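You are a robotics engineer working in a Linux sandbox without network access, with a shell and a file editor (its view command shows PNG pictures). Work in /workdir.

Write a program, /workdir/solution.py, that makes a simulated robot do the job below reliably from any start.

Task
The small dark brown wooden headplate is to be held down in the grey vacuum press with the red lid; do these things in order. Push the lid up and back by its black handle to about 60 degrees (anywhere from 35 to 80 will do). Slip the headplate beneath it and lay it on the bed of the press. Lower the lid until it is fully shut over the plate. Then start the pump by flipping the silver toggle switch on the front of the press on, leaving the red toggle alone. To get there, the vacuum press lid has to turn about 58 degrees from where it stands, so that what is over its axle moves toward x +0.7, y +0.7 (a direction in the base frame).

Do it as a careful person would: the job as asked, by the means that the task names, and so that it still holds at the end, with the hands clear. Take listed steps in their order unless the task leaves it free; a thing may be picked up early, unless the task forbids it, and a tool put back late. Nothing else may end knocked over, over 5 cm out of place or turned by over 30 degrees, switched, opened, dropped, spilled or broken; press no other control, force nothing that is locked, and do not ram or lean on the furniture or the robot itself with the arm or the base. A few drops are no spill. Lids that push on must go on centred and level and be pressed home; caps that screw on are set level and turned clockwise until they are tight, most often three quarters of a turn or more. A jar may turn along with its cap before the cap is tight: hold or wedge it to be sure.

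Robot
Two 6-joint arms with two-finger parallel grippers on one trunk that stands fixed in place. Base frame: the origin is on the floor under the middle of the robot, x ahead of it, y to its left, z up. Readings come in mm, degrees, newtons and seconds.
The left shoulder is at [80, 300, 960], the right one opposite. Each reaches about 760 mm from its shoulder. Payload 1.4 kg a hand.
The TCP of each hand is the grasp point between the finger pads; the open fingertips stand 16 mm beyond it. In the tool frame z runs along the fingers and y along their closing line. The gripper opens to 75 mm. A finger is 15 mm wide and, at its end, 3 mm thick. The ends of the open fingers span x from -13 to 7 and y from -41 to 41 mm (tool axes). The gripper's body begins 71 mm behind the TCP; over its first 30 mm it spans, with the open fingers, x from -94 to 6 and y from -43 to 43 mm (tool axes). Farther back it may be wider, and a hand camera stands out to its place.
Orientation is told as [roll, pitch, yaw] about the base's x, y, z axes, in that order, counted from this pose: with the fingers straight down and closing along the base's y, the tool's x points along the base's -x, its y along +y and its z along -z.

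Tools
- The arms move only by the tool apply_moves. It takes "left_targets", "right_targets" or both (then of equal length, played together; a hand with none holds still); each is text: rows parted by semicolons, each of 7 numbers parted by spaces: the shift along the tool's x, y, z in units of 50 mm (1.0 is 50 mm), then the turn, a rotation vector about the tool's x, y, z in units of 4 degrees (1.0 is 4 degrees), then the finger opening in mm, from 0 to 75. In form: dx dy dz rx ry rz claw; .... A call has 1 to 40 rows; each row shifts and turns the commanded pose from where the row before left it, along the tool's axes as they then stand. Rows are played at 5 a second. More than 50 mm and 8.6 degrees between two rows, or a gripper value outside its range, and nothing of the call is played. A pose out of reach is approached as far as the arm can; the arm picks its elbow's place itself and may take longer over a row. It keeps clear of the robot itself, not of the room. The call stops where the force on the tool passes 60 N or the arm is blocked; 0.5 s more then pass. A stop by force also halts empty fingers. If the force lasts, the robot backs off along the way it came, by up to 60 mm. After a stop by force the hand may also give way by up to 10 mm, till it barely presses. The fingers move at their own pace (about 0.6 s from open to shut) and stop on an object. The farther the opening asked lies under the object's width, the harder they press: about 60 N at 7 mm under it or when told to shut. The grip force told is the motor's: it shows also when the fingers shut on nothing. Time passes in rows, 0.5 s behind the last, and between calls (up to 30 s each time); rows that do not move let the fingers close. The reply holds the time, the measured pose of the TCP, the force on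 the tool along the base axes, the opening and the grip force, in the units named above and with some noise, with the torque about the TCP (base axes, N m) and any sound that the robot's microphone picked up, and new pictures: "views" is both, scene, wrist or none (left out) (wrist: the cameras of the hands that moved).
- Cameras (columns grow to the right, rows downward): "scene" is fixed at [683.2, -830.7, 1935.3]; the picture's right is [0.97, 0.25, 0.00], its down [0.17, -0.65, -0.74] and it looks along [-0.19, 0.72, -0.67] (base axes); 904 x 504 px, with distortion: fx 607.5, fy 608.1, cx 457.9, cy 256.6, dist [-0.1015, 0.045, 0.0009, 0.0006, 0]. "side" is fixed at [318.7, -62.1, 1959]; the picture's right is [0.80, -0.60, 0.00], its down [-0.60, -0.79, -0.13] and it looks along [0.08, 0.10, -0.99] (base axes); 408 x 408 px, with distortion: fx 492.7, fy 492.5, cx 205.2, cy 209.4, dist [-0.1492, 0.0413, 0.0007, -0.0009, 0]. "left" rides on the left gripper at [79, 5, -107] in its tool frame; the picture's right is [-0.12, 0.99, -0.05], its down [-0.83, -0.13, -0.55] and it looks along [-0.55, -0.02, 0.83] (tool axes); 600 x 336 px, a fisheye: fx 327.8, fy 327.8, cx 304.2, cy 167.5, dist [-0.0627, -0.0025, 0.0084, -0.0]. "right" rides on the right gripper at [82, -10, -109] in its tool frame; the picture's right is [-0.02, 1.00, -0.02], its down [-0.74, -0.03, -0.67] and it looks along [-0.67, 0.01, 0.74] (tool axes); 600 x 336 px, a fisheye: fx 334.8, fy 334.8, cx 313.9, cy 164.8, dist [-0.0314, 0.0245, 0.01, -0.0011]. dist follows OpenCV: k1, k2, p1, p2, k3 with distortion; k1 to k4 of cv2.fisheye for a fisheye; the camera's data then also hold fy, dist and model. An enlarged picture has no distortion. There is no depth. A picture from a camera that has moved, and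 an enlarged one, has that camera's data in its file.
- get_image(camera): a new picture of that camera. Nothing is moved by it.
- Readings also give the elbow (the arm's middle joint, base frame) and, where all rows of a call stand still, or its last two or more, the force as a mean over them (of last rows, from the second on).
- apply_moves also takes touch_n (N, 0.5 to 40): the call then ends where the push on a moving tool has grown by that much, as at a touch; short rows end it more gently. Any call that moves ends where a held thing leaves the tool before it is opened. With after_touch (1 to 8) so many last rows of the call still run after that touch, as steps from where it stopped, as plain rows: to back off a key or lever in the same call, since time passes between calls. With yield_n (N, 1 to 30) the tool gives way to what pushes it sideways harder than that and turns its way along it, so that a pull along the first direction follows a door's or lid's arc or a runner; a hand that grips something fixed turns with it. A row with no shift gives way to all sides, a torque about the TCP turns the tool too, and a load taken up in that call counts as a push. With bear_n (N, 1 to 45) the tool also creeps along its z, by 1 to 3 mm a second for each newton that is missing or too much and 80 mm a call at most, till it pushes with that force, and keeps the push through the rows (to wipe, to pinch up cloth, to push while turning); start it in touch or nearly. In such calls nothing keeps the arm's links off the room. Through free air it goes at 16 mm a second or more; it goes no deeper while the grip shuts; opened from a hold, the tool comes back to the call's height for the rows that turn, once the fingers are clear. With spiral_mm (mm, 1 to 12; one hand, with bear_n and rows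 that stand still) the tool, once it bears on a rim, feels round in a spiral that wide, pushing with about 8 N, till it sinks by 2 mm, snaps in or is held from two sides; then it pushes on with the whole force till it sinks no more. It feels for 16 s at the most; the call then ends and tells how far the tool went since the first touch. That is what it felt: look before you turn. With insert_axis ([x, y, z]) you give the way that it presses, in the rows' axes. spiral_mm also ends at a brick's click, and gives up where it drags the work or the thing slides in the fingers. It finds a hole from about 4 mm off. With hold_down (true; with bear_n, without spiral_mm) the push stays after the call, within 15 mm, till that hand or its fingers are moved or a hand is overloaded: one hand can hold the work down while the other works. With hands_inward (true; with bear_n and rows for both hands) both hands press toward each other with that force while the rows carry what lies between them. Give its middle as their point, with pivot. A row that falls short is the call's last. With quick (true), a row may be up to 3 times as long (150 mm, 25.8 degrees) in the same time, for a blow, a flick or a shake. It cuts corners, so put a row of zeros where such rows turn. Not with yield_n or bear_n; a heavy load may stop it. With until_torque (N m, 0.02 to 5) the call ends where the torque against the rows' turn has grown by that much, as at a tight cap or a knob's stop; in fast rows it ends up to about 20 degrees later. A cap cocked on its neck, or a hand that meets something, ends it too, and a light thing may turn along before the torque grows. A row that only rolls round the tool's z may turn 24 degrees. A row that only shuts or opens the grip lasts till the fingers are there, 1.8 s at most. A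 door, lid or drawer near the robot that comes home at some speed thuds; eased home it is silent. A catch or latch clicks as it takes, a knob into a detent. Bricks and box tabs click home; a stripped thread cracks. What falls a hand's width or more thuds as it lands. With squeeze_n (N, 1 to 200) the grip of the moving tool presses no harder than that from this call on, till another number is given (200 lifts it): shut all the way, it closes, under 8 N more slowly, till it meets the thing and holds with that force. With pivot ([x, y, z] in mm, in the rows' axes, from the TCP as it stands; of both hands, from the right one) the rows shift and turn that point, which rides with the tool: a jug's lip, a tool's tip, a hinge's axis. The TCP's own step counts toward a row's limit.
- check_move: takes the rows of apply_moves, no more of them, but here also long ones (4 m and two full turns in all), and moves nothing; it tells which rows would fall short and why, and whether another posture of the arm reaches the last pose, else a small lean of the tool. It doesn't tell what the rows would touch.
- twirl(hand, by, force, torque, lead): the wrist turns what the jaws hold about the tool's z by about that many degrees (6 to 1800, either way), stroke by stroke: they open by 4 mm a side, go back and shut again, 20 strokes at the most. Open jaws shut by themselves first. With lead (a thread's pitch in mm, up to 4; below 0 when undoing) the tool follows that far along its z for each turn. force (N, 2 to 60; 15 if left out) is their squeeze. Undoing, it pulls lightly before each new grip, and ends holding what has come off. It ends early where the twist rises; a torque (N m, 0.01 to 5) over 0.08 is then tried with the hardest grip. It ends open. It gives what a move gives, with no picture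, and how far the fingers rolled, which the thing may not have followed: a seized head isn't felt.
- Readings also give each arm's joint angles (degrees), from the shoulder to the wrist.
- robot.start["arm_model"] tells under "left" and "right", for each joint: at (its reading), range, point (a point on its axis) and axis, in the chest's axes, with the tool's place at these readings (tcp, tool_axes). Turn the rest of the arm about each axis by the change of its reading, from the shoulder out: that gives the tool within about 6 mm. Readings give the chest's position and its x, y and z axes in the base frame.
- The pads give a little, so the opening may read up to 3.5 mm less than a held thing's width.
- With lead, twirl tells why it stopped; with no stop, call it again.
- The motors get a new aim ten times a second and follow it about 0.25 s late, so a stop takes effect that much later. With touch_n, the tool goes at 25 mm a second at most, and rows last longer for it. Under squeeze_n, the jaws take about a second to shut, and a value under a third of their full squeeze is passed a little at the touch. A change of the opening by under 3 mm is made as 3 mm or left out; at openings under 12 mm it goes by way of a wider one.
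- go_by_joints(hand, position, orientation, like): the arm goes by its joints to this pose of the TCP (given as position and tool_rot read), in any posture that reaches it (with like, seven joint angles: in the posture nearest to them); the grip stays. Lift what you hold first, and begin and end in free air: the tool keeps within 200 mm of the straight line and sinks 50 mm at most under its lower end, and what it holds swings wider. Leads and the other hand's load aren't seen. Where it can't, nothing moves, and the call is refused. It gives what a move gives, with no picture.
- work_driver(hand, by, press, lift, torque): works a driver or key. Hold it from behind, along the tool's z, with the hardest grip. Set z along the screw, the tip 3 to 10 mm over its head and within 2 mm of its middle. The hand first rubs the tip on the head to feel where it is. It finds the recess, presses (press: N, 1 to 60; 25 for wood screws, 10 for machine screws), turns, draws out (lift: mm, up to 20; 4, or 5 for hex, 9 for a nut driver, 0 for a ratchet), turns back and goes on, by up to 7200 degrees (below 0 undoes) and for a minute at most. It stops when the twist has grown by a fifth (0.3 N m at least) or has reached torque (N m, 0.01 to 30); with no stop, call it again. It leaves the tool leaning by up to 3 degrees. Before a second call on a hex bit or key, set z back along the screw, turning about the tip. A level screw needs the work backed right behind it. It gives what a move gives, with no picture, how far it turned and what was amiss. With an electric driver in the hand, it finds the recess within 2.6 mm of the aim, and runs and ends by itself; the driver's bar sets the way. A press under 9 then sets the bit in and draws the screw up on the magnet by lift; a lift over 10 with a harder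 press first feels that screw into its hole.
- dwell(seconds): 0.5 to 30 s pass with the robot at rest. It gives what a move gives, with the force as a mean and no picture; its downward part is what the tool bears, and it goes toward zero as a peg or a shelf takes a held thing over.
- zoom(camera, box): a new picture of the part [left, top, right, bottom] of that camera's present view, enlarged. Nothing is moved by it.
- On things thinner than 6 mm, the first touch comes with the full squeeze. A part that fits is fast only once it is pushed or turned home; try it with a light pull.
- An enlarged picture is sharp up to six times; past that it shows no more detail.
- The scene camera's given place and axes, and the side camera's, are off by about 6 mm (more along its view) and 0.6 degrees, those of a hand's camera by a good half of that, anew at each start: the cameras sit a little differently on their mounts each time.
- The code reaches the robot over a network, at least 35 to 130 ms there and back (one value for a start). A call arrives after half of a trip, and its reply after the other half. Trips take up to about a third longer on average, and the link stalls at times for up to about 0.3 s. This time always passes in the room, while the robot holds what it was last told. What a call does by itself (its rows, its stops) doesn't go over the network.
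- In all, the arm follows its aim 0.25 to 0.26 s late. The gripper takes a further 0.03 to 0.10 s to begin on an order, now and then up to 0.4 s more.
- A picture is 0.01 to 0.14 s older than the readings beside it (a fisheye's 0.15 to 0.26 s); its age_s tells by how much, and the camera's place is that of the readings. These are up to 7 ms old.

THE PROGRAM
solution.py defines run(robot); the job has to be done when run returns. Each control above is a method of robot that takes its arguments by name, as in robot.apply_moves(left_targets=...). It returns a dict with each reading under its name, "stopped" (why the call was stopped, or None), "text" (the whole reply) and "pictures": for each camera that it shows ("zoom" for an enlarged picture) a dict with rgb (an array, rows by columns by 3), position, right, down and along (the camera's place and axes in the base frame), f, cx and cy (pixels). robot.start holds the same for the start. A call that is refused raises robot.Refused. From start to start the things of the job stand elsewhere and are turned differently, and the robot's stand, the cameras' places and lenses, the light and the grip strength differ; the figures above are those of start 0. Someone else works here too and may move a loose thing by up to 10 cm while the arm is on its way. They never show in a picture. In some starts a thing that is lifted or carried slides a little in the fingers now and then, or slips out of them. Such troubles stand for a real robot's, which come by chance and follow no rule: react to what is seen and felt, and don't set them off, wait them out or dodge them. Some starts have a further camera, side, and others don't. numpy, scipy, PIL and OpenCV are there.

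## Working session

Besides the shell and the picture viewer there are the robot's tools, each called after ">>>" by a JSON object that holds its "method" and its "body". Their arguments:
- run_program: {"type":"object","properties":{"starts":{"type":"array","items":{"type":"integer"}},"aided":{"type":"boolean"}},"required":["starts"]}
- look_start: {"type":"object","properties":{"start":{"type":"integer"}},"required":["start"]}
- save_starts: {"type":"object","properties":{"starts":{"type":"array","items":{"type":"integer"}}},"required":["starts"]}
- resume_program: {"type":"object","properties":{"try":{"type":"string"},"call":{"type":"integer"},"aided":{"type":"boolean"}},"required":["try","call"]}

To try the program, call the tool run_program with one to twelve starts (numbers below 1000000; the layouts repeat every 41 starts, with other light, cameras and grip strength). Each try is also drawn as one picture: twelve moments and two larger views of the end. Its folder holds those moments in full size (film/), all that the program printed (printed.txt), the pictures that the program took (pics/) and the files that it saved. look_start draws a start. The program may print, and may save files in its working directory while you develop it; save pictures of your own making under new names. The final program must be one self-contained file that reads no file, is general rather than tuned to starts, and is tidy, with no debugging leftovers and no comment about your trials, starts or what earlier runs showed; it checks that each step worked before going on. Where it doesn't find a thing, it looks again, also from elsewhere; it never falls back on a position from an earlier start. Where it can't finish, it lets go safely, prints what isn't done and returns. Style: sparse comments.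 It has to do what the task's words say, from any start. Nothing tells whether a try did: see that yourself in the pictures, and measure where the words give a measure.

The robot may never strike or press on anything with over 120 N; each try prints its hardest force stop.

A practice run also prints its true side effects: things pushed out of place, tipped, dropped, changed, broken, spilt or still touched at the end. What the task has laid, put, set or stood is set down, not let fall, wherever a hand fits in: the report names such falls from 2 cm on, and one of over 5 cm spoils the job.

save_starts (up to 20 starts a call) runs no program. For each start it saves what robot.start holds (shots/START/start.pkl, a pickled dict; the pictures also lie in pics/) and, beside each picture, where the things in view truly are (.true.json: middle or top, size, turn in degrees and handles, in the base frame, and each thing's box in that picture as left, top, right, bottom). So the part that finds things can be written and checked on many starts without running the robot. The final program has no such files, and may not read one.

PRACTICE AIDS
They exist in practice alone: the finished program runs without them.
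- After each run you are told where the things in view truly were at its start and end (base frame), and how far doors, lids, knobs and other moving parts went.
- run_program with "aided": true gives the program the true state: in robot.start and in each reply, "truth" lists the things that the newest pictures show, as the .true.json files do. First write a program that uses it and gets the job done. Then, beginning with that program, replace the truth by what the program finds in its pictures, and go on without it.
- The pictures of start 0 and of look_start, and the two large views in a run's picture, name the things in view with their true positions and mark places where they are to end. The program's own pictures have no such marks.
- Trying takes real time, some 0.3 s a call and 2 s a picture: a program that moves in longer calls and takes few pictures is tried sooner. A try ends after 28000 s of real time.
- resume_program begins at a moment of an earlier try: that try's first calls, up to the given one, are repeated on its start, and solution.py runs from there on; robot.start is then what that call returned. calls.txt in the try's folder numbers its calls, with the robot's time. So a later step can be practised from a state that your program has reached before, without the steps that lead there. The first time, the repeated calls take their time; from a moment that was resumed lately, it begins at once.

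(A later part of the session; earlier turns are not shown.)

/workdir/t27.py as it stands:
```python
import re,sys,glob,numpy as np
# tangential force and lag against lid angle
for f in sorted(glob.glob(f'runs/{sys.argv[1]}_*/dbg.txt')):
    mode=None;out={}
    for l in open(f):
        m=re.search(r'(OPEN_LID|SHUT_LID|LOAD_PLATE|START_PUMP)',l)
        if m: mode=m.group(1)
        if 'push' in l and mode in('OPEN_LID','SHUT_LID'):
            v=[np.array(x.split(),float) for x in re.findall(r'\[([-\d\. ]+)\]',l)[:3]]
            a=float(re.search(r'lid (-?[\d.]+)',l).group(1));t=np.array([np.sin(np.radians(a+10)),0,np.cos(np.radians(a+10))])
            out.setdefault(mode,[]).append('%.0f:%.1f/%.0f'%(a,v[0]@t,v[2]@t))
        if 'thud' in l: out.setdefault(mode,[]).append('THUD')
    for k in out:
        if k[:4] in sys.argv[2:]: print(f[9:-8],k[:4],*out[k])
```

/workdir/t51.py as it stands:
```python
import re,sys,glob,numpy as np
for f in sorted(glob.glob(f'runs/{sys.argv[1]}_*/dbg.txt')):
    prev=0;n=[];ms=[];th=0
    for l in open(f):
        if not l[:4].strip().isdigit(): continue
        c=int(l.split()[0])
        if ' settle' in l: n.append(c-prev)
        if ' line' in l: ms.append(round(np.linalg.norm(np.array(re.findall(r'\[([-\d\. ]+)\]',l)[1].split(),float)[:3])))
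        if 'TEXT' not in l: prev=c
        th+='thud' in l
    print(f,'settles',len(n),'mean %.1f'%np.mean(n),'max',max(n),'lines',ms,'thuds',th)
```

```bash
cd /workdir && python t51.py 027; python t27.py 027 SHUT | cut -c1-420; grep "stroke\|BACK_OFF" runs/027_start85/dbg.txt;  n=$(grep -m1 BACK_OFF runs/027_start85/dbg.txt | awk '{print $1}'); W=140 ./lg 027 85 $((n-30)) 50 | sed -e 's/ sw -0 pl.*//'
```

```text
runs/027_start102/dbg.txt settles 19 mean 2.0 max 5 lines [1, 6, 5, 1] thuds 1
runs/027_start45/dbg.txt settles 23 mean 2.8 max 9 lines [2, 4, 7, 0] thuds 0
runs/027_start82/dbg.txt settles 20 mean 1.6 max 3 lines [1, 4, 2] thuds 1
runs/027_start84/dbg.txt settles 26 mean 1.4 max 4 lines [6, 2, 4, 10, 2] thuds 0
runs/027_start85/dbg.txt settles 20 mean 2.0 max 6 lines [1, 1, 4, 3] thuds 1
runs/027_start87/dbg.txt settles 16 mean 1.0 max 1 lines [2, 10, 1] thuds 0
runs/027_start89/dbg.txt settles 16 mean 1.5 max 5 lines [1, 4, 4] thuds 0
runs/027_start94/dbg.txt settles 16 mean 1.3 max 4 lines [2, 5, 3] thuds 1
start102 SHUT 50:1.0/10 50:0.8/-1 49:0.1/1 49:-0.1/2 49:-0.7/1 49:-1.5/1 49:-2.1/2 49:-2.9/1 48:-3.9/-0 48:-3.7/2 47:-3.9/2 46:-4.2/1 44:-4.2/1 41:-4.2/1 38:-4.2/2 35:-4.1/1 33:-4.1/1 30:-3.9/2 27:-3.9/2 24:-3.9/1 22:-3.8/2 19:-3.7/2 16:-3.8/-0 12:-3.6/-1 8:-3.4/-6 THUD -0:-3.3/-26 -0:-2.0/-7 -0:0.0/1
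start45 SHUT 40:0.8/-0 39:0.1/-0 39:0.4/4 38:-0.2/3 38:-0.9/0 38:-0.8/3 38:-1.5/-0 38:-1.2/4 37:-2.1/0 37:-2.0/3 37:-2.8/0 37:-2.7/3 37:-3.6/1 37:-3.7/1 36:-4.7/1 36:-5.7/0 35:-5.6/1 34:-5.6/0 31:-5.4/1 28:-5.3/2 26:-5.2/2 23:-5.3/1 20:-5.0/2 18:-5.0/3 14:-5.1/-0 11:-4.8/-1 8:-4.7/-3 4:-4.5/-9 -0:-2.0/-7 -0:0.0/2
start82 SHUT 53:0.2/1 53:0.1/3 53:-0.5/2 52:-1.2/-1 52:-0.9/2 51:-1.2/0 49:-1.1/0 46:-1.0/-0 43:-0.7/-1 39:-0.4/-0 37:-0.1/2 34:-0.1/0 31:0.1/2 28:0.1/0 25:0.3/3 22:0.2/3 20:0.2/3 17:-0.1/1 14:0.2/3 11:0.1/0 8:0.3/2 6:0.2/1 5:0.2/3 4:-0.2/2 2:-0.4/-1 2:-0.2/-0 2:0.0/2 1:-0.5/1 1:-0.5/2 THUD -0:-1.3/-3 -0:-2.0/-1 -0:0.0/1
start84 SHUT 55:0.7/0 55:0.1/2 55:-0.6/2 55:-1.1/2 55:-1.8/2 54:-2.6/1 54:-2.5/3 54:-3.4/0 53:-3.3/1 52:-3.5/1 50:-3.4/0 47:-3.2/1 44:-3.1/-0 40:-2.9/-1 37:-2.6/-0 33:-2.3/-2 30:-1.9/-2 27:-1.5/-1 24:-1.3/-1 20:-0.9/-2 17:-0.5/-0 14:-0.2/3 10:-0.4/-2 7:0.0/-4 6:0.5/1 5:0.8/5 5:0.3/2 4:0.2/2 4:0.1/1 2:0.1/0 2:0.1/1 1:0.2/1 -0:-0.6/-3 -0:-2.0/0 -0:0.0/1
start85 SHUT 53:0.5/0 53:0.1/2 53:-0.4/2 53:-1.1/1 53:-1.8/1 53:-1.9/2 52:-2.6/1 52:-2.6/2 52:-2.8/1 52:-2.9/2 51:-3.1/1 50:-3.1/1 49:-3.1/2 47:-3.3/1 44:-3.1/2 41:-3.1/2 38:-3.2/0 34:-2.9/-0 31:-2.7/1 28:-2.6/1 25:-2.5/0 22:-2.4/-1 17:-2.2/-4 15:-1.3/-1 12:-0.9/1 8:-0.9/-0 7:-0.5/2 5:-0.8/-1 4:-0.6/1 3:-0.6/1 3:-0.6/3 2:-1.4/-0 2:-1.2/-1 0:-2.0/-2 0:0.0/1
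start87 SHUT 59:0.4/0 59:0.0/3 58:-0.5/1 58:-0.7/1 58:-0.9/2 58:-1.5/1 58:-1.5/3 58:-2.2/1 58:-2.3/2 57:-3.2/0 57:-3.1/2 57:-4.0/1 56:-4.1/2 56:-4.2/2 56:-4.4/2 55:-4.6/1 54:-4.6/1 51:-4.6/0 48:-4.5/-0 45:-4.4/-1 41:-4.1/-1 37:-3.8/-3 34:-3.2/-1 31:-2.9/-1 28:-2.5/-0 25:-2.3/2 22:-2.3/2 19:-2.4/2 17:-2.3/3 14:-2.6/2 11:-2.7/1 8:-2.6/-0 6:-2.4/1 4:-2.4/1 3:-2.6/2 2:-2.8/-1 -0:-2.0/-0 -0:0.0/0
start89 SHUT 50:0.7/-0 50:0.1/-0 50:0.3/4 50:-0.6/1 50:-0.7/4 49:-1.4/0 49:-1.2/4 48:-2.0/0 48:-1.9/3 48:-2.8/-0 47:-2.6/2 46:-2.8/1 45:-2.8/1 42:-2.8/1 39:-2.6/1 36:-2.5/-0 32:-2.2/1 29:-2.2/-1 26:-1.8/1 23:-1.7/2 19:-1.7/-2 16:-1.2/-0 13:-0.9/1 8:-0.9/-7 6:-0.0/-1 6:0.2/3 5:0.0/2 4:-0.1/1 3:-0.2/-1 3:0.0/2 2:-0.2/-1 1:-0.0/-1 -0:-2.0/-4 -0:0.0/1
start94 SHUT 54:0.7/-0 54:0.0/1 54:-0.2/3 54:-0.8/2 54:-1.4/2 54:-2.1/1 54:-2.4/2 54:-3.2/1 53:-3.2/2 52:-3.4/0 51:-3.5/0 49:-3.2/1 45:-3.3/-1 42:-2.8/1 40:-2.7/2 37:-2.7/1 33:-2.6/0 30:-2.4/0 27:-2.2/1 24:-2.2/0 21:-1.9/1 18:-1.8/2 15:-1.7/-1 12:-1.4/1 7:-1.5/-5 4:-1.1/-8 3:-0.2/-1 3:0.0/2 2:-0.6/-1 2:-0.5/-0 THUD -0:-2.0/-6 -0:0.0/1
  6   8.1  stroke left [ -0.2  16.   -4.  -10.   90. ] [ 58.  16.  36. -50.  90.] 15.3
 13  22.9  stroke left [ -0.1   8.   -2.  -10.   90. ] [ 56.   8.  33. -50.  90.] 12.3
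 54  87.8 BACK_OFF cpu 8  [lid 35.8 sw -0 pl [  51.7  268.7 -107. ] -40]
 59  91.3  stroke left [ 28.9   8.    8.  -10.   90. ] [ 56.   8.  33. -50.  90.] 12.2
 65 101.7 BACK_OFF cpu 10  [lid -0.0 sw -0 pl [  51.7  268.7 -107. ] -40]
 67 101.7  stroke left [ -0.1   8.   -2.  -10.   90. ] [ 56.   8.  33. -50.  90.] 12.5
171 282.1  stroke left [ 52.9   8.   33.  -45.   90. ] [ 0.  8. 13. -5. 90.] 11.8
260 405.4 BACK_OFF cpu 37  [lid 0.0 sw 50 pl [-2.3 -7.6  7. ] -10]
 24 42.0 look left lid -0.0/0.4 ('jump', ([0.7, 0.5, 0.5]), ([0. , -0.1, -0.2, -0.9, -1.5, -0.5])) [lid -0.0
 26 43.9 settle [-127.6 12.4 67.] miss [-0.9 0. 0.1 0.2 0.2 0.]
 27 45.4 line [-117.1 10.6 67.4] miss [-0.7 0.3 0.3 0.2 -0.2 0.2] [lid -0.0
 28 46.4 grip (5.5,) 8.4
 29 47.1 push [2. 0. -0.1] at [-116.3 9.9 67.9] off [0.4 0.1 0.1] F [-2.6 1.3 0.9] 8.4 [lid -0.0
 30 49.1 push [4.4 -0. -0.9] at [-115.6 10.3 67.9] off [1. -0.6 -3.1] F [-5. -2.6 0.5] 8.4 [lid -0.0
 31 50.2 push [4.5 0. -0.3] at [-115.6 10.3 67.8] off [0.5 -0.6 -2.1] F [-5.3 -0.2 1.3] 8.4 [lid -0.0
 32 51.4 push [4.6 0. 0.3] at [-115.5 10.3 67.9] off [0.2 -0.6 -1.9] F [-6.7 -0.2 0.1] 8.4 [lid -0.0
 33 52.4 push [4.7 0. 1.] at [-115.5 10.3 68.3] off [-0.1 -0.6 -1.5] F [-6.3 0.2 -3.2] 8.4 [lid -0.0
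 34 53.5 push [4.9 0. 1.7] at [-115.4 10.4 68.3] off [-0.2 -0.6 -2.4] F [-5.8 -3. -1.1] 8.4 [lid -0.0
 35 54.5 push [5. 0. 2.5] at [-115.5 10.3 68.4] off [-0.4 -0.6 -2.2] F [-5.1 -0.4 -3.5] 8.4 [lid -0.0
 36 55.6 push [5.2 0. 3.4] at [-115.4 10.4 68.5] off [-0.3 -0.6 -2.2] F [-5.7 -1. -2.8] 8.4 [lid 0.0
 37 56.8 push [5.3 0. 4.4] at [-115.6 10.4 68.8] off [-0.5 -0.6 -1.8] F [-5.3 -1.2 -5.2] 8.4 [lid 0.0
 38 58.0 push [5.5 0. 5.4] at [-115.2 10.7 69.7] off [-0.1 -0.3 -1.] F [-6.3 -1.1 -5.3] 8.4 [lid 0.2
 39 59.1 push [5.6 0. 5.6] at [-115.2 10.7 69.8] off [-0.3 -0.4 -1.8] F [-6.1 -0.6 -5.6] 8.4 [lid 0.2
 40 60.3 push [5.8 0. 6.8] at [-115.2 10.9 71.] off [-0.2 -0.2 -0.6] F [-5.6 -1.2 -7.] 8.4 [lid 0.3
 41 61.6 push [5.8 0. 6.8] at [-114.6 10.8 72.8] off [0.1 -0.3 -0.6] F [-5.9 -3.5 -6.7] 8.4 [lid 0.9
 42 63.4 push [6. 0. 6.8] at [-114. 10.8 77.8] off [-0.1 -0.5 0.8] F [-5.7 -2.9 -6.3] 8.4 [lid 2.1
 43 65.8 push [6.1 0. 6.2] at [-111.8 11.6 87.9] off [0.2 -0.3 1.8] F [-4.5 -10.2 -6.3] 8.4 [lid 4.6
 44 68.1 push [6.3 0. 5.4] at [-109.1 12.4 98.1] off [-0.3 -0.3 -0.5] F [-6.6 -1.2 -5.] 8.0 [lid 7.1
 45 70.1 push [6.5 0. 4.8] at [-105.8 13.1 109.6] off [-1.1 -0.4 -1.3] F [-7.8 -0.4 -5.5] 8.0 [lid 10.0
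 46 71.9 push [6.8 0. 4.5] at [-101.4 13.8 120.6] off [-0.8 -0.4 -1.7] F [-10.3 3.8 -5.7] 8.0 [lid 12.8
 47 73.7 push [7. 0. 4.2] at [-95.6 14.7 134.7] off [-0. -0.1 1.4] F [-7.3 -3.8 -3.3] 7.6 [lid 16.5
 48 75.7 push [7.1 -0. 3.4] at [-88.9 15.8 148.] off [0.5 0.2 2.2] F [-8.8 0.4 -3.4] 7.6 [lid 20.1
 49 77.8 push [6.9 0. 2.5] at [-81.3 16.4 160.5] off [1.1 -0. 2.6] F [-8.5 -0.3 -2.1] 7.2 [lid 23.6
 50 80.0 push [6.7 0. 1.6] at [-73.1 16.8 172.1] off [1.5 -0.3 2.5] F [-10.8 5.6 -3.5] 7.2 [lid 27.1
 51 82.3 push [6.4 0. 0.7] at [-65.8 17.3 181.8] off [0.3 -0.6 1.1] F [-10.2 3.6 -1.5] 7.2 [lid 30.0
 52 84.5 push [6.1 0. 0.] at [-57.1 18.4 191.9] off [0.5 -0.2 1.3] F [-9.4 2.7 -0.] 7.2 [lid 33.1
 53 87.0 TEXT ['stopped in row 8 (left hand): the held thing left the tool; ']
 54 87.8 push [5.8 0. -0.6] at [-36.3 25.5 194.7] off [12.2 6.3 -5.4] F [-5.5 4.1 -0.1] 9.9 [lid 35.8
 54 87.8 BACK_OFF cpu 8 [lid 35.8
 55 88.5 push [0. 0. 0.] at [-36.6 25.1 194.5] off [-0.3 -0.5 -0.2] F [-3.5 4.3 -0.2] 9.9 [lid 35.8
 56 90.1 grip (17.880000000000003,) 17.9
 57 91.3 out [-57.9 30.4 182.5] [lid 29.1
 57 91.3 OPEN_LID cpu 8 [lid 29.1
 58 91.3 look side lid 28.8/0.4 [lid 29.1
 59 91.3 look scene lid 28.9/0.4 [lid 29.1
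 59 91.3 stroke left [28.9 8. 8. -10. 90.] [56. 8. 33. -50. 90.] 12.2
 60 93.6 grip (10.0,) 10.3
 61 95.6 TEXT ['stopped in row 6 (left hand): the held thing left the tool; ']
 62 99.7 TEXT ['heard: thud']
 62 99.7 travel left [-99.7 22.3 216.5] [-23. 28. 69. 9. -66. 73.] [lid -0.0
 63 100.6 settle [-99.9 15.9 204.8] miss [0.2 -1.8 -0.3 0.3 0.1 -0.2]
 65 101.7 look left lid 0.0/0.4 ('jump', ([-0.6, 0.5, 0.5]), ([0. , -0.1, -0.2, -1.1, -1.3, -0.5])) [lid -0.0
 65 101.7 BACK_OFF cpu 10 [lid -0.0
 65 101.7 OPEN_LID cpu 10 [lid -0.0
 66 101.7 look side lid -0.1/0.4 [lid -0.0
 67 101.7 look scene lid -0.1/0.4 [lid -0.0
 67 101.7 stroke left [-0.1 8. -2. -10. 90.] [56. 8. 33. -50. 90.] 12.5
 68 109.7 travel left [-146.2 13. 70.] [-29. 39. 101. -59. -72. 98.] [lid -0.0
```

```bash
cd /workdir && for r in "027 87" "027 84" "025 11" "025 45"; do set -- $r; echo == $r; W=160 ./lg $1 $2 0 900 | grep -B4 -A4 "line \[.*miss" | awk '/carry|load /{f=9} f>0{print;f--}' | sed -e 's/\[lid [-0-9.]* sw -0//' | tail -9; done
```

```text
== 027 87
 96 201.7 load [-0.3 -0. -1.7 0.1 1.7 0.1] [-24.9 1.2 49.4]  pl [-27. 0. 48.] -180]
 97 202.5 settle [-31.5 0.4 60.4] miss [-0.2 -0.5 -1.3 -0. 0.1 0.2]
 98 203.7 settle [-31.5 0.4 26.4] miss [-0.9 1.3 -0.6 -0.3 0.2 0.1]
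 99 205.1 line [-31.5 0.4 13.4] miss [-8.2 -3.7 -3.4 0.8 -1.7 -0.4]  pl [-20. -4. 9.] -180]
100 205.9 push [-0. -0. -2.] at [-27.1 -2.6 21.] off [4.4 -3. 7.6] F [2.9 -5.3 5.7] 59.2  pl [-20. -4. 9.] -180]
101 206.9 push [0. 0. 0.] at [-26. -3.4 21.1] off [1.1 -0.8 0.2] F [2.2 -1.1 -1.8] 59.2  pl [-19. -4. 9.] -180]
102 208.0 grip (75.0,) 75.1
103 209.4 out [-28.9 -1.6 66.9]  pl [-19. -4. 7.] -180]
--
== 027 84
147 284.7 load [-3.3 0. 0.4 -0.1 -1.1 -0.] [-9.8 16.4 41.5]  pl [-15.3 14.1 35.] 149]
150 287.1 settle [-45. 37.5 62.6] miss [-2.9 -0. -0.7 0.1 -0.6 -0.3]
151 288.5 settle [-45. 37.5 28.6] miss [-1.1 -1.7 -0.9 0.1 -0. 0.]
152 289.8 line [-45. 37.5 15.6] miss [-10.2 0.3 -2.1 0.3 -1.9 -0.4]  pl [-10.4 12.6 9.] 149]
153 290.6 push [-0. -0. -2.] at [-41.4 35.9 23.4] off [3.6 -1.7 7.8] F [6.2 -8.4 4.2] 59.2  pl [-10.4 12.6 9.] 149]
154 291.6 push [0. 0. 0.] at [-39.6 36.3 23.3] off [1.9 0.4 -0.] F [-4.6 3.7 -1.9] 59.2  pl [-8.4 12.4 8.] 149]
155 292.7 grip (75.0,) 75.0
156 294.1 out [-40.4 38.2 77.3]  pl [-8.4 12.4 7.] 149]
--
== 025 11
155 331.7 load [0.6 -0. 1.4 0. -2.6 -0.] [-4.3 -1.2 45.3]  pl [-4.7 -0.1 39.] 0]
156 332.6 settle [-39.5 0. 59.2] miss [-1.6 0.6 0.8 -0. -0. -0.3]
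162 337.9 settle [-39.5 0. 25.2] miss [-4.1 0.2 -0.1 0.1 -0.7 -0.2]
163 339.5 line [-39.5 0. 12.2] miss [-8.3 -0.3 -3.2 0. -1.1 -0.1]  pl [2.3 -0.8 12.] 0]
164 340.3 push [-0. -0. -2.] at [-37.9 0.2 18.5] off [1.6 0.2 6.3] F [1.3 -0.3 4.8] 59.2  pl [2.3 -0.8 11.] 0]
165 341.5 push [0. 0. 0.] at [-38. -0.6 19.2] off [-0.2 -0.9 0.7] F [-3.8 -0.3 -1.4] 59.2  pl [2.3 -0.8 11.] 0]
166 342.7 grip (75.0,) 75.1
167 344.1 out [-50.3 3. 38.9]  pl [2.3 -0.8 7.] 0]
--
== 025 45
150 284.5 load [0.2 0. 0.2 -0. -0.6 0.] [-15.3 35.8 26.6]  pl [-18.1 32.5 21.] -10]
152 286.2 settle [-66.3 45.3 42.2] miss [-2.1 -0.7 -1. -0.1 0. 0.1]
154 287.8 settle [-66.3 45.3 36.2] miss [-0.9 0.4 -2.5 -0.1 0.2 0.3]
155 289.3 line [-66.3 45.3 23.2] miss [-11.4 -0.2 -0.2 0.2 -2. -0.4]  pl [-10.2 31.2 17.] -10]
156 290.3 push [-0. -0. -2.] at [-62.5 44.4 32.1] off [3.9 -1. 8.8] F [-8.7 1.2 -1.5] 59.3  pl [-10.2 31.2 17.] -10]
157 291.3 push [0. 0. 0.] at [-60.8 43.9 33.] off [1.6 -0.4 1.] F [-9.4 1.3 -1.9] 59.3  pl [-8.8 31.4 17.] -10]
158 292.6 grip (75.0,) 74.9
159 293.6 out [-63.8 44.6 44.7]  pl [-8. 30.8 7.] -10]
--
```

```bash
cd /workdir && wc -l src/*.py && cat src/a_geom.py src/b_kin.py src/c_model.py
```

```text
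   139 src/a_geom.py
    72 src/b_kin.py
   214 src/c_model.py
   249 src/d_fit.py
   152 src/e_see.py
   231 src/f_arm.py
   226 src/g_cell.py
   235 src/h_plan.py
   312 src/i_job.py
    58 src/x0.py
    37 src/x1.py
    19 src/x2.py
    19 src/x3.py
    27 src/x4.py
    35 src/y1.py
    19 src/y2.py
    28 src/y3.py
    28 src/y4.py
    13 src/y5.py
    88 src/z_dbg.py
     4 src/z_noside.py
  2205 total
import collections
import itertools
import re

import cv2
import numpy as np
from scipy.optimize import least_squares
from scipy.spatial.transform import Rotation

EX, EY, EZ = np.eye(3)


def unit(v):
    v = np.asarray(v, float)
    return v / np.maximum(np.linalg.norm(v, axis=-1, keepdims=True), 1e-12)


def turn(axis, degrees):
    """Rotation matrices about x, y or z (0, 1, 2), for one angle or an array."""
    a = np.radians(np.asarray(degrees, float))
    i, j = (axis + 1) % 3, (axis + 2) % 3
    m = np.zeros(a.shape + (3, 3))
    m[..., axis, axis] = 1
    m[..., i, i] = m[..., j, j] = np.cos(a)
    m[..., j, i] = np.sin(a)
    m[..., i, j] = -np.sin(a)
    return m


def frame(rot=np.eye(3), at=(0, 0, 0)):
    rot, at = np.asarray(rot, float), np.asarray(at, float)
    t = np.zeros(np.broadcast_shapes(rot.shape[:-2], at.shape[:-1]) + (4, 4))
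    t[..., :3, :3], t[..., :3, 3], t[..., 3, 3] = rot, at, 1
    return t


def shift(x, y, z):
    return frame(at=(x, y, z))


def inv(t):
    rot = np.swapaxes(t[..., :3, :3], -1, -2)
    return frame(rot, -(rot @ t[..., :3, 3:])[..., 0])


def carry(t, points):
    points = np.asarray(points, float)
    if points.ndim == 1:
        return t[..., :3, :3] @ points + t[..., :3, 3]
    return points @ np.swapaxes(t[..., :3, :3], -1, -2) + t[..., None, :3, 3]


def from_step(step):
    """Frame from a shift (mm) and a rotation vector (degrees)."""
    return frame(cv2.Rodrigues(np.radians(np.asarray(step[3:], float)))[0], step[:3])


def to_step(t):
    return np.r_[t[:3, 3], Rotation.from_matrix(t[:3, :3]).as_rotvec(degrees=True)]


def between(a, b, share):
    return a @ from_step(to_step(inv(a) @ b) * share)


def heading(t):
    return np.degrees(np.arctan2(t[1, 0], t[0, 0]))


def tones(rgb):
    """Log brightness, redness and yellowness: steps in them don't depend on the light."""
    r, g, b = np.moveaxis(np.asarray(rgb, np.float32) + 15, -1, 0)
    return np.stack([0.6 * np.log(r + g), 1.5 * np.log(r / g), 1.2 * np.log(g / b)], -1)


def sample(image, pixels):
    at = np.asarray(pixels, np.float32)
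    return cv2.remap(image, at[..., 0], at[..., 1], cv2.INTER_LINEAR, borderMode=cv2.BORDER_REPLICATE)


class View:
    """A picture with its lens and the pose of its camera."""

    def __init__(self, picture):
        self.rgb = np.ascontiguousarray(picture["rgb"], np.uint8)
        self.size = np.array(self.rgb.shape[1::-1])
        axes = np.column_stack([picture[k] for k in ("right", "down", "along")])
        self.pose = frame(Rotation.from_matrix(axes).as_matrix(), picture["position"])
        self.focal = np.array([picture["f"], picture.get("fy") or picture["f"]], float)
        self.centre = np.array([picture["cx"], picture["cy"]], float)
        self.fisheye = picture.get("model") == "fisheye"
        dist = picture.get("dist")
        self.dist = np.r_[[] if dist is None else dist, np.zeros(5)][:5]
        self.smooth = cv2.GaussianBlur(self.rgb.astype(np.float32), (0, 0), 0.6)
        self.hidden = np.zeros(self.rgb.shape[:2], np.uint8)
        self.gradients = {}

    def pixels(self, points):
        """Pixels of points given in the camera's frame."""
        x, y, z = np.moveaxis(np.asarray(points, float), -1, 0)
        k = self.dist
        if self.fisheye:
            r = np.maximum(np.hypot(x, y), 1e-9)
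            a = np.minimum(np.arctan2(r, z), 1.5)
            s = a * (1 + k[0] * a**2 + k[1] * a**4 + k[2] * a**6 + k[3] * a**8) / r
            u, v = x * s, y * s
        else:
            z = np.maximum(z, 0.6 * np.hypot(x, y) + 1e-6)
            x, y = x / z, y / z
            r2 = x * x + y * y
            s = 1 + k[0] * r2 + k[1] * r2**2 + k[4] * r2**3
            u = x * s + 2 * k[2] * x * y + k[3] * (r2 + 2 * x * x)
            v = y * s + k[2] * (r2 + 2 * y * y) + 2 * k[3] * x * y
        return np.stack([u, v], -1) * self.focal + self.centre

    def rays(self, pixels):
        """Unit rays, in the camera's frame, through pixels."""
        flat = ((np.asarray(pixels, float) - self.centre) / self.focal).reshape(-1, 1, 2)
        if self.fisheye:
            flat = cv2.fisheye.undistortPoints(flat, np.eye(3), self.dist[:4])
        else:
            flat = cv2.undistortPoints(flat, np.eye(3), self.dist)
        return unit(np.c_[flat[:, 0], np.ones(len(flat))])

    def holds(self, pixels, border=0):
        return np.all((pixels >= border) & (pixels <= self.size - 1 - border), -1)

    def gradient(self, blur):
        if blur not in self.gradients:
            tone = cv2.GaussianBlur(tones(self.smooth), (0, 0), blur) * (2.5 * blur)
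            self.gradients[blur] = np.concatenate(np.gradient(tone, axis=(1, 0)), -1)
        return self.gradients[blur]

    def hide(self, centres, radii):
        """Masks the hull of spheres given in the camera's frame."""
        around = unit(list(itertools.product((-1, 0, 1), repeat=3)))
        points = (centres[:, None] + radii[:, None, None] * around).reshape(-1, 3)
        if (points[:, 2] > 0).all():
            cv2.fillConvexPoly(self.hidden, cv2.convexHull(self.pixels(points).astype(np.int32)), 255)
from a_geom import *  # build

FOLD = np.array([0, -0.49, 1, -0.51, 0, 0])


class Chain:
    """Kinematics of one arm. Joints: swing, three pitches, wrist lean, wrist roll."""

    def __init__(self, model, chest):
        points = np.array(model["point"], float)[[0, 1, 3, 4, 5, 6]] + chest
        axes = np.array(model["axis"], float)[[0, 1, 3, 4, 5, 6]]
        tool = frame(np.array(model["tool_axes"]).T, np.array(model["tcp"]) + chest)
        self.sign = np.array([axes[0, 2], 1, 1, 1, axes[0, 2], axes[0, 2]]).round()
        q = self.from_reading(model["at"])
        ends = [self.from_reading(end) for end in np.array(model["range"]).T]
        self.low, self.high = np.minimum(*ends), np.maximum(*ends)
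        self.base = np.r_[points[0, :2], points[1, 2]]
        wrist = points[4] + axes[4] * (axes[4] @ (points[5] - points[4]))
        self.out = np.linalg.norm(points[1] - self.base)
        self.upper, self.fore = np.linalg.norm(np.diff(points[1:4], axis=0), axis=1)
        self.neck = np.linalg.norm(wrist - points[3])
        fore = turn(2, -q[0]) @ (points[3] - points[2])
        self.crook = np.degrees(np.arctan2(fore[0], fore[2])) - q[1] - q[2]
        self.hand = -carry(inv(tool), wrist)

    def from_reading(self, angles):
        return (np.array(angles, float)[[0, 1, 3, 4, 5, 6]] - [0, 0, 0, 0, 90, 0]) * self.sign

    def links(self, q):
        """Frames of upper arm, forearm, wrist housing, wrist and tool."""
        q = np.asarray(q, float)
        swing = turn(2, q[..., 0])
        pitch = np.cumsum(q[..., 1:4], -1)
        upper = swing @ turn(1, pitch[..., 0])
        fore = swing @ turn(1, pitch[..., 1] + self.crook)
        neck = swing @ turn(1, pitch[..., 2])
        tool = neck @ turn(0, q[..., 4]) @ turn(2, q[..., 5])
        shoulder = self.base + self.out * swing[..., 0]
        elbow = shoulder + self.upper * upper[..., 2]
        knuckle = elbow + self.fore * fore[..., 2]
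        wrist = knuckle + self.neck * neck[..., 2]
        return (frame(upper, shoulder), frame(fore, elbow), frame(neck, knuckle),
                frame(tool, wrist + tool @ self.hand))

    def tool(self, q):
        return self.links(q)[-1]

    def solve(self, tool):
        """Joint angles for tool poses. For those out of reach the elbow comes out straight."""
        rot = tool[..., :3, :3]
        wrist = tool[..., :3, 3] - rot @ self.hand - self.base
        swing = np.degrees(np.arctan2(wrist[..., 1], wrist[..., 0]))
        m = turn(2, -swing) @ rot
        lean = np.arcsin(np.clip(-m[..., 1, 2], -1, 1))
        pitch = (np.arctan2(m[..., 0, 2], m[..., 2, 2]) + 0.7) % (2 * np.pi) - 0.7
        roll = np.arctan2(m[..., 1, 0], m[..., 1, 1])
        r = np.hypot(wrist[..., 0], wrist[..., 1]) - self.out - self.neck * np.sin(pitch)
        z = wrist[..., 2] - self.neck * np.cos(pitch)
        cos = (r * r + z * z - self.upper**2 - self.fore**2) / (2 * self.upper * self.fore)
        bend = np.arccos(np.clip(cos, -1, 1))
        lift = np.arctan2(r, z) - np.arctan2(self.fore * np.sin(bend), self.upper + self.fore * np.cos(bend))
        q = np.degrees(np.stack([np.radians(swing), lift, bend, pitch - lift - bend, lean, roll], -1))
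        return q + np.array([0, 0, -1, 1, 0, 0]) * self.crook

    def bent(self, q, least):
        """The posture drawn in, straight toward the shoulder, till the elbow has this much bend."""
        return q + np.maximum(least - self.crook - q[..., 2:3], 0) * FOLD

    def spare(self, q):
        """Degrees left to the nearest joint limit, or a like measure for the straight elbow."""
        bend = np.maximum(q[..., 2] + self.crook, 0)
        return np.minimum(np.minimum(q - self.low, self.high - q).min(-1), bend**2 / 66)
from b_kin import *  # build

# Press frame: origin in the middle of the bed, x toward the hinge, y to the left, z up.
BENCH_Z = -114.0
LID_HALF = np.array([120.0, 165.0])
BED_HALF = np.array([90.0, 130.0])
RIM_TOP, LID_TOP = 28.8, 33.8
HINGE = np.array([124.0, 0.0, 28.0])
BAR = np.array([-100.0, 0.0, 68.0])
POST = 35.0
PUMP = np.array([-132.0, 130.0, -62.0])
VENT = np.array([-132.0, 50.0, -62.0])
GAUGE = np.array([-141.0, -50.0, -65.0])
LEVER_ENDS = np.array([[0, 0, 0], [-28.5, 0, 0]])
LEVER_TIP = np.array([-25.0, 0.0, 0.0])
THROW = 25.0
PLATE_HALF = np.array([65.0, 30.0, 7.0])
WIDE = 75.0
LEVERS = np.array([9, 8, 7, 4.5, 3.5, 2.5])  # mm that the arm's far parts move for a degree of each joint

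# Keep-out boxes (low corner, high corner) in the frames of press, lid and robot.
BENCH_BOX = ((-190, -2000, -260), (700, 350, BENCH_Z))
LITTER_BOX = ((-190, -400, BENCH_Z), (200, 350, BENCH_Z + 16))
FLANGE_BOX = ((-131, -199, BENCH_Z), (131, 199, BENCH_Z + 5))
BODY_BOX = ((-132, -179, BENCH_Z), (130, 179, 0))
PUMP_BOX = ((-162, 125, -80), (-130, 135, -44))
BOARD_BOX = ((200, -2000, BENCH_Z), (236, 335, 86))
OUTLET_BOX = ((165, -150, -10), (200, -62, 86))
ROOM_BOXES = [
    BENCH_BOX,
    FLANGE_BOX,
    BODY_BOX,
    ((-162, 45, -80), (-130, 55, -44)),
    ((-143, -85, -100), (-130, -15, -30)),
    BOARD_BOX,
    OUTLET_BOX,
    ((200, 283, 86), (236, 318, 1500)),
    ((270, -2000, BENCH_Z), (700, 100, 450)),
    ((-130, -2000, BENCH_Z), (200, -385, 50)),
]
RIM_BOXES = [((-120, -165, -3.7), (-106, 165, RIM_TOP)), ((106, -165, -3.7), (120, 165, RIM_TOP)),
             ((-120, -165, -3.7), (120, -151, RIM_TOP)), ((-120, 151, -3.7), (120, 165, RIM_TOP))]
LID_BOX = ((-120, -165, RIM_TOP), (120, 165, LID_TOP))
DIAPHRAGM_BOX = ((-104, -148, 22), (104, 148, RIM_TOP))
HANDLE_BOX = ((-105, -43, LID_TOP), (-95, 43, 73))
TRUNK_BOXES = [
    ((-75, -430, 0), (165, 430, 852)),
    ((-85, -35, 850), (-15, 35, 1700)),
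    ((-130, -100, 1480), (90, 100, 1750)),
]

# The arm as spheres (x, y, z, radius) in the frames of its links.
UPPER_BALLS = [(0, 0, z, 38) for z in (0, 50, 100, 150, 200)] + [(0, 0, 264, 55)]
FORE_BALLS = [(-50, 0, 25, 48)] + [(-58 + 58 * s, 0, 14 + 238 * s, 35) for s in (0.25, 0.4, 0.55, 0.7, 0.85)]
NECK_BALLS = [(0, 0, 0, 45), (-40, 0, 38, 30), (-50, 0, 74, 33), (-74, 0, 74, 34)]
HAND_BALLS = ([(x, y, -72, 17) for x in (-80, -44, -8) for y in (-29, 0, 29)] + [(-85, 0, -98, 18)]
              + [(-44, 0, z, 32) for z in (-100, -125, -150, -178)] + [(x, 0, -120, 10) for x in (5, 30, 55)])
FINGER_BALLS = [(-2.5, 2, 13.5, 2.5), (4.5, 2, 13.5, 2.5), (-13, 3.5, 2, 3.5), (3, 4, 2, 4), (-24, 5, -10, 5),
                (1, 6, -10, 6), (-36, 8, -24, 8), (-1, 8, -24, 8), (-50, 14, -38, 12), (-27, 13, -38, 13),
                (-5, 13, -38, 12), (-68, 20, -47, 11), (-87, 20, -50, 11), (-2, 20, -52, 11), (-35, 20, -52, 11)]
PLATE_BALLS = [(x, y, 0, 8) for x in range(-60, 61, 20) for y in (-25, 0, 25) if y or abs(x) == 60]


def lid_frame(angle):
    return frame(at=HINGE) @ frame(turn(1, angle)) @ frame(at=-HINGE)


def lever_frame(angle, pivot=PUMP):
    return frame(turn(1, angle), pivot)


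def on_bed(plate):
    return plate[2, 3] > BENCH_Z / 2


def flat(plate):
    """The pose of the plate once it has sunk onto the bed or the bench beneath it."""
    floor = 0 if on_bed(plate) else BENCH_Z
    return frame(turn(2, heading(plate)), np.r_[plate[:2, 3], floor + PLATE_HALF[2]])


def hand_balls(lens, gap, load=None, slack=0.0):
    """Spheres of the hand. Fingers and load are shrunk by slack: they may come that much closer to things."""
    finger = np.array(FINGER_BALLS) + [0, gap / 2, 0, -slack]
    parts = [HAND_BALLS, [np.r_[carry(lens, -12 * EZ), 21]], finger, finger * [1, -1, 1, 1]]
    if load is not None:
        plate = np.array(PLATE_BALLS, float)
        parts.append(np.c_[carry(load, plate[:, :3]), plate[:, 3] - slack])
    return np.vstack(parts)


def finger_distance(points, gap):
    """Distance of points, in the tool frame, from the wedge that the fingers sweep as they close."""
    x, y, z = np.moveaxis(points, -1, 0)
    thick = np.interp(z, (-50, -12, 14), (23, 7.3, 2.7))
    return np.max([x - 7, z - 16, 0.72 * (z - 16) - 0.69 * (x + 5.5), np.abs(y) - gap / 2 - thick], 0)


def arm_balls(chain, q, hand):
    parts = [np.array(b, float) for b in (UPPER_BALLS, FORE_BALLS, NECK_BALLS, hand)]
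    centres = np.concatenate([carry(t, b[:, :3]) for t, b in zip(chain.links(q), parts)], -2)
    return centres, np.vstack(parts)[:, 3]


def box_distance(points, box):
    low, high = np.array(box, float)
    x, y, z = (np.abs(points[..., i] - (low[i] + high[i]) / 2) - (high[i] - low[i]) / 2 for i in range(3))
    outside = np.sqrt(np.maximum(x, 0)**2 + np.maximum(y, 0)**2 + np.maximum(z, 0)**2)
    return outside + np.minimum(np.maximum(np.maximum(x, y), z), 0)


def ball_gaps(a, a_radii, b, b_radii):
    square = (a * a).sum(-1)[..., :, None] + (b * b).sum(-1)[..., None, :] - 2 * a @ np.swapaxes(b, -1, -2)
    return (np.sqrt(np.maximum(square, 0)) - a_radii[:, None] - b_radii).min((-1, -2))


class Space:
    """Clearance of one arm from the room, the robot and the other arm."""

    def __init__(self, arm, hand, boxes):
        self.arm, self.chain, self.hand, self.boxes, self.other = arm, arm.chain, hand, boxes, None

    def clearance(self, q):
        centres, radii = arm_balls(self.chain, q, self.hand)
        links = len(UPPER_BALLS) + len(FORE_BALLS) - 2
        tip = len(radii) - len(self.hand)
        least = ball_gaps(centres[..., :links, :], radii[:links], centres[..., tip:, :], radii[tip:]) + 15
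        centres, radii = centres[..., 2:, :], radii[2:]
        for pose, boxes in self.boxes + [(np.eye(4), TRUNK_BOXES)]:
            local = carry(inv(pose), centres)
            for box in boxes:
                least = np.minimum(least, (box_distance(local, box) - radii).min(-1))
        if self.other is not None:
            least = np.minimum(least, ball_gaps(centres, radii, *self.other) - 15)
        return least

    def regular(self, q):
        """Whether the arm is off its singular postures."""
        wrist = carry(self.chain.tool(q), -self.chain.hand) - self.chain.base
        ahead = (wrist * turn(2, q[..., 0])[..., 0]).sum(-1)
        return (q[..., 1] > -42) & (np.abs(q[..., 4]) < 80) & (ahead > 100)

    def trace(self, corners, step=18.0):
        """Joint-space polyline, sampled so that no part moves much more than step mm."""
        path = [np.array(corners[:1])]
        for a, b in zip(corners, corners[1:]):
            path.append(np.linspace(a, b, int(self.length([a, b]) / step) + 2)[1:])
        return np.vstack(path)

    @staticmethod
    def length(corners):
        return np.linalg.norm(np.diff(corners, axis=0) * LEVERS, axis=1).sum()

    def route(self, start, goal, margin=30.0, allowed=None):
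        """Short clear path in joint space, or None. The margin tapers to that of the two ends."""
        ends = np.array([start, goal])
        end_clear, spare = self.clearance(ends), min(self.arm.spare(ends).min() - 0.2, 0.5)
        rng = np.random.default_rng(int(100 * np.abs(ends).sum()))

        def fine(q):
            away = np.linalg.norm((q[:, None] - ends) * LEVERS, axis=-1)
            good = (self.regular(q) | (away[:, 0] < 80)) & (self.arm.spare(q) > spare)
            good &= self.clearance(q) >= np.minimum(margin, (end_clear - 2 + 0.12 * away).min(1))
            return good if allowed is None else good & allowed(self.chain.tool(q))

        def free(a, b):
            q = self.trace([a, b])[1:-1]
            return not len(q) or (fine(q[::4]).all() and fine(q).all())

        if free(start, goal):
            return self.trace([start, goal])
        trees = [[(ends[0], None)], [(ends[1], None)]]
        for attempt in range(400):
            own, far = trees[attempt % 2], trees[1 - attempt % 2]
            samples = self.scatter(own[rng.integers(len(own))][0], far[0][0], rng)
            good = fine(samples)
            if not good.any():
                continue
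            q = samples[good.argmax()]
            near = min(own, key=lambda node: self.length([node[0], q]))
            if not free(near[0], q):
                continue
            own.append((q, near))
            meet = min(far, key=lambda node: self.length([node[0], q]))
            if free(q, meet[0]):
                halves = []
                for node in (own[-1], meet):
                    halves.append([])
                    while node:
                        halves[-1].append(node[0])
                        node = node[1]
                corners = halves[attempt % 2][::-1] + halves[1 - attempt % 2]
                return self.trace(self.shorten(corners, free, rng))
        return None

    def scatter(self, q, toward, rng, count=10):
        """Random postures around one, changed either by the joints or by shifting and swivelling the tool."""
        size = rng.choice([4, 10, 25])
        if rng.random() < 0.5:
            return q + rng.random((count, 1))**3 * (toward - q) + size * rng.normal(size=(count, 6))
        tool = self.chain.tool(q)
        rot = turn(2, 1.5 * size * rng.normal(size=count)) @ tool[:3, :3]
        return self.chain.solve(frame(rot, tool[:3, 3] + 5 * size * rng.normal(size=(count, 3))))

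    @staticmethod
    def shorten(corners, free, rng):
        for _ in range(30):
            if len(corners) < 3:
                break
            i, j = np.sort(rng.choice(len(corners) - 1, 2, replace=False))
            a, b = (corners[k] + rng.random() * (corners[k + 1] - corners[k]) for k in (i, j))
            if free(a, b):
                corners = corners[:i + 1] + [a, b] + corners[j + 1:]
        return corners
```

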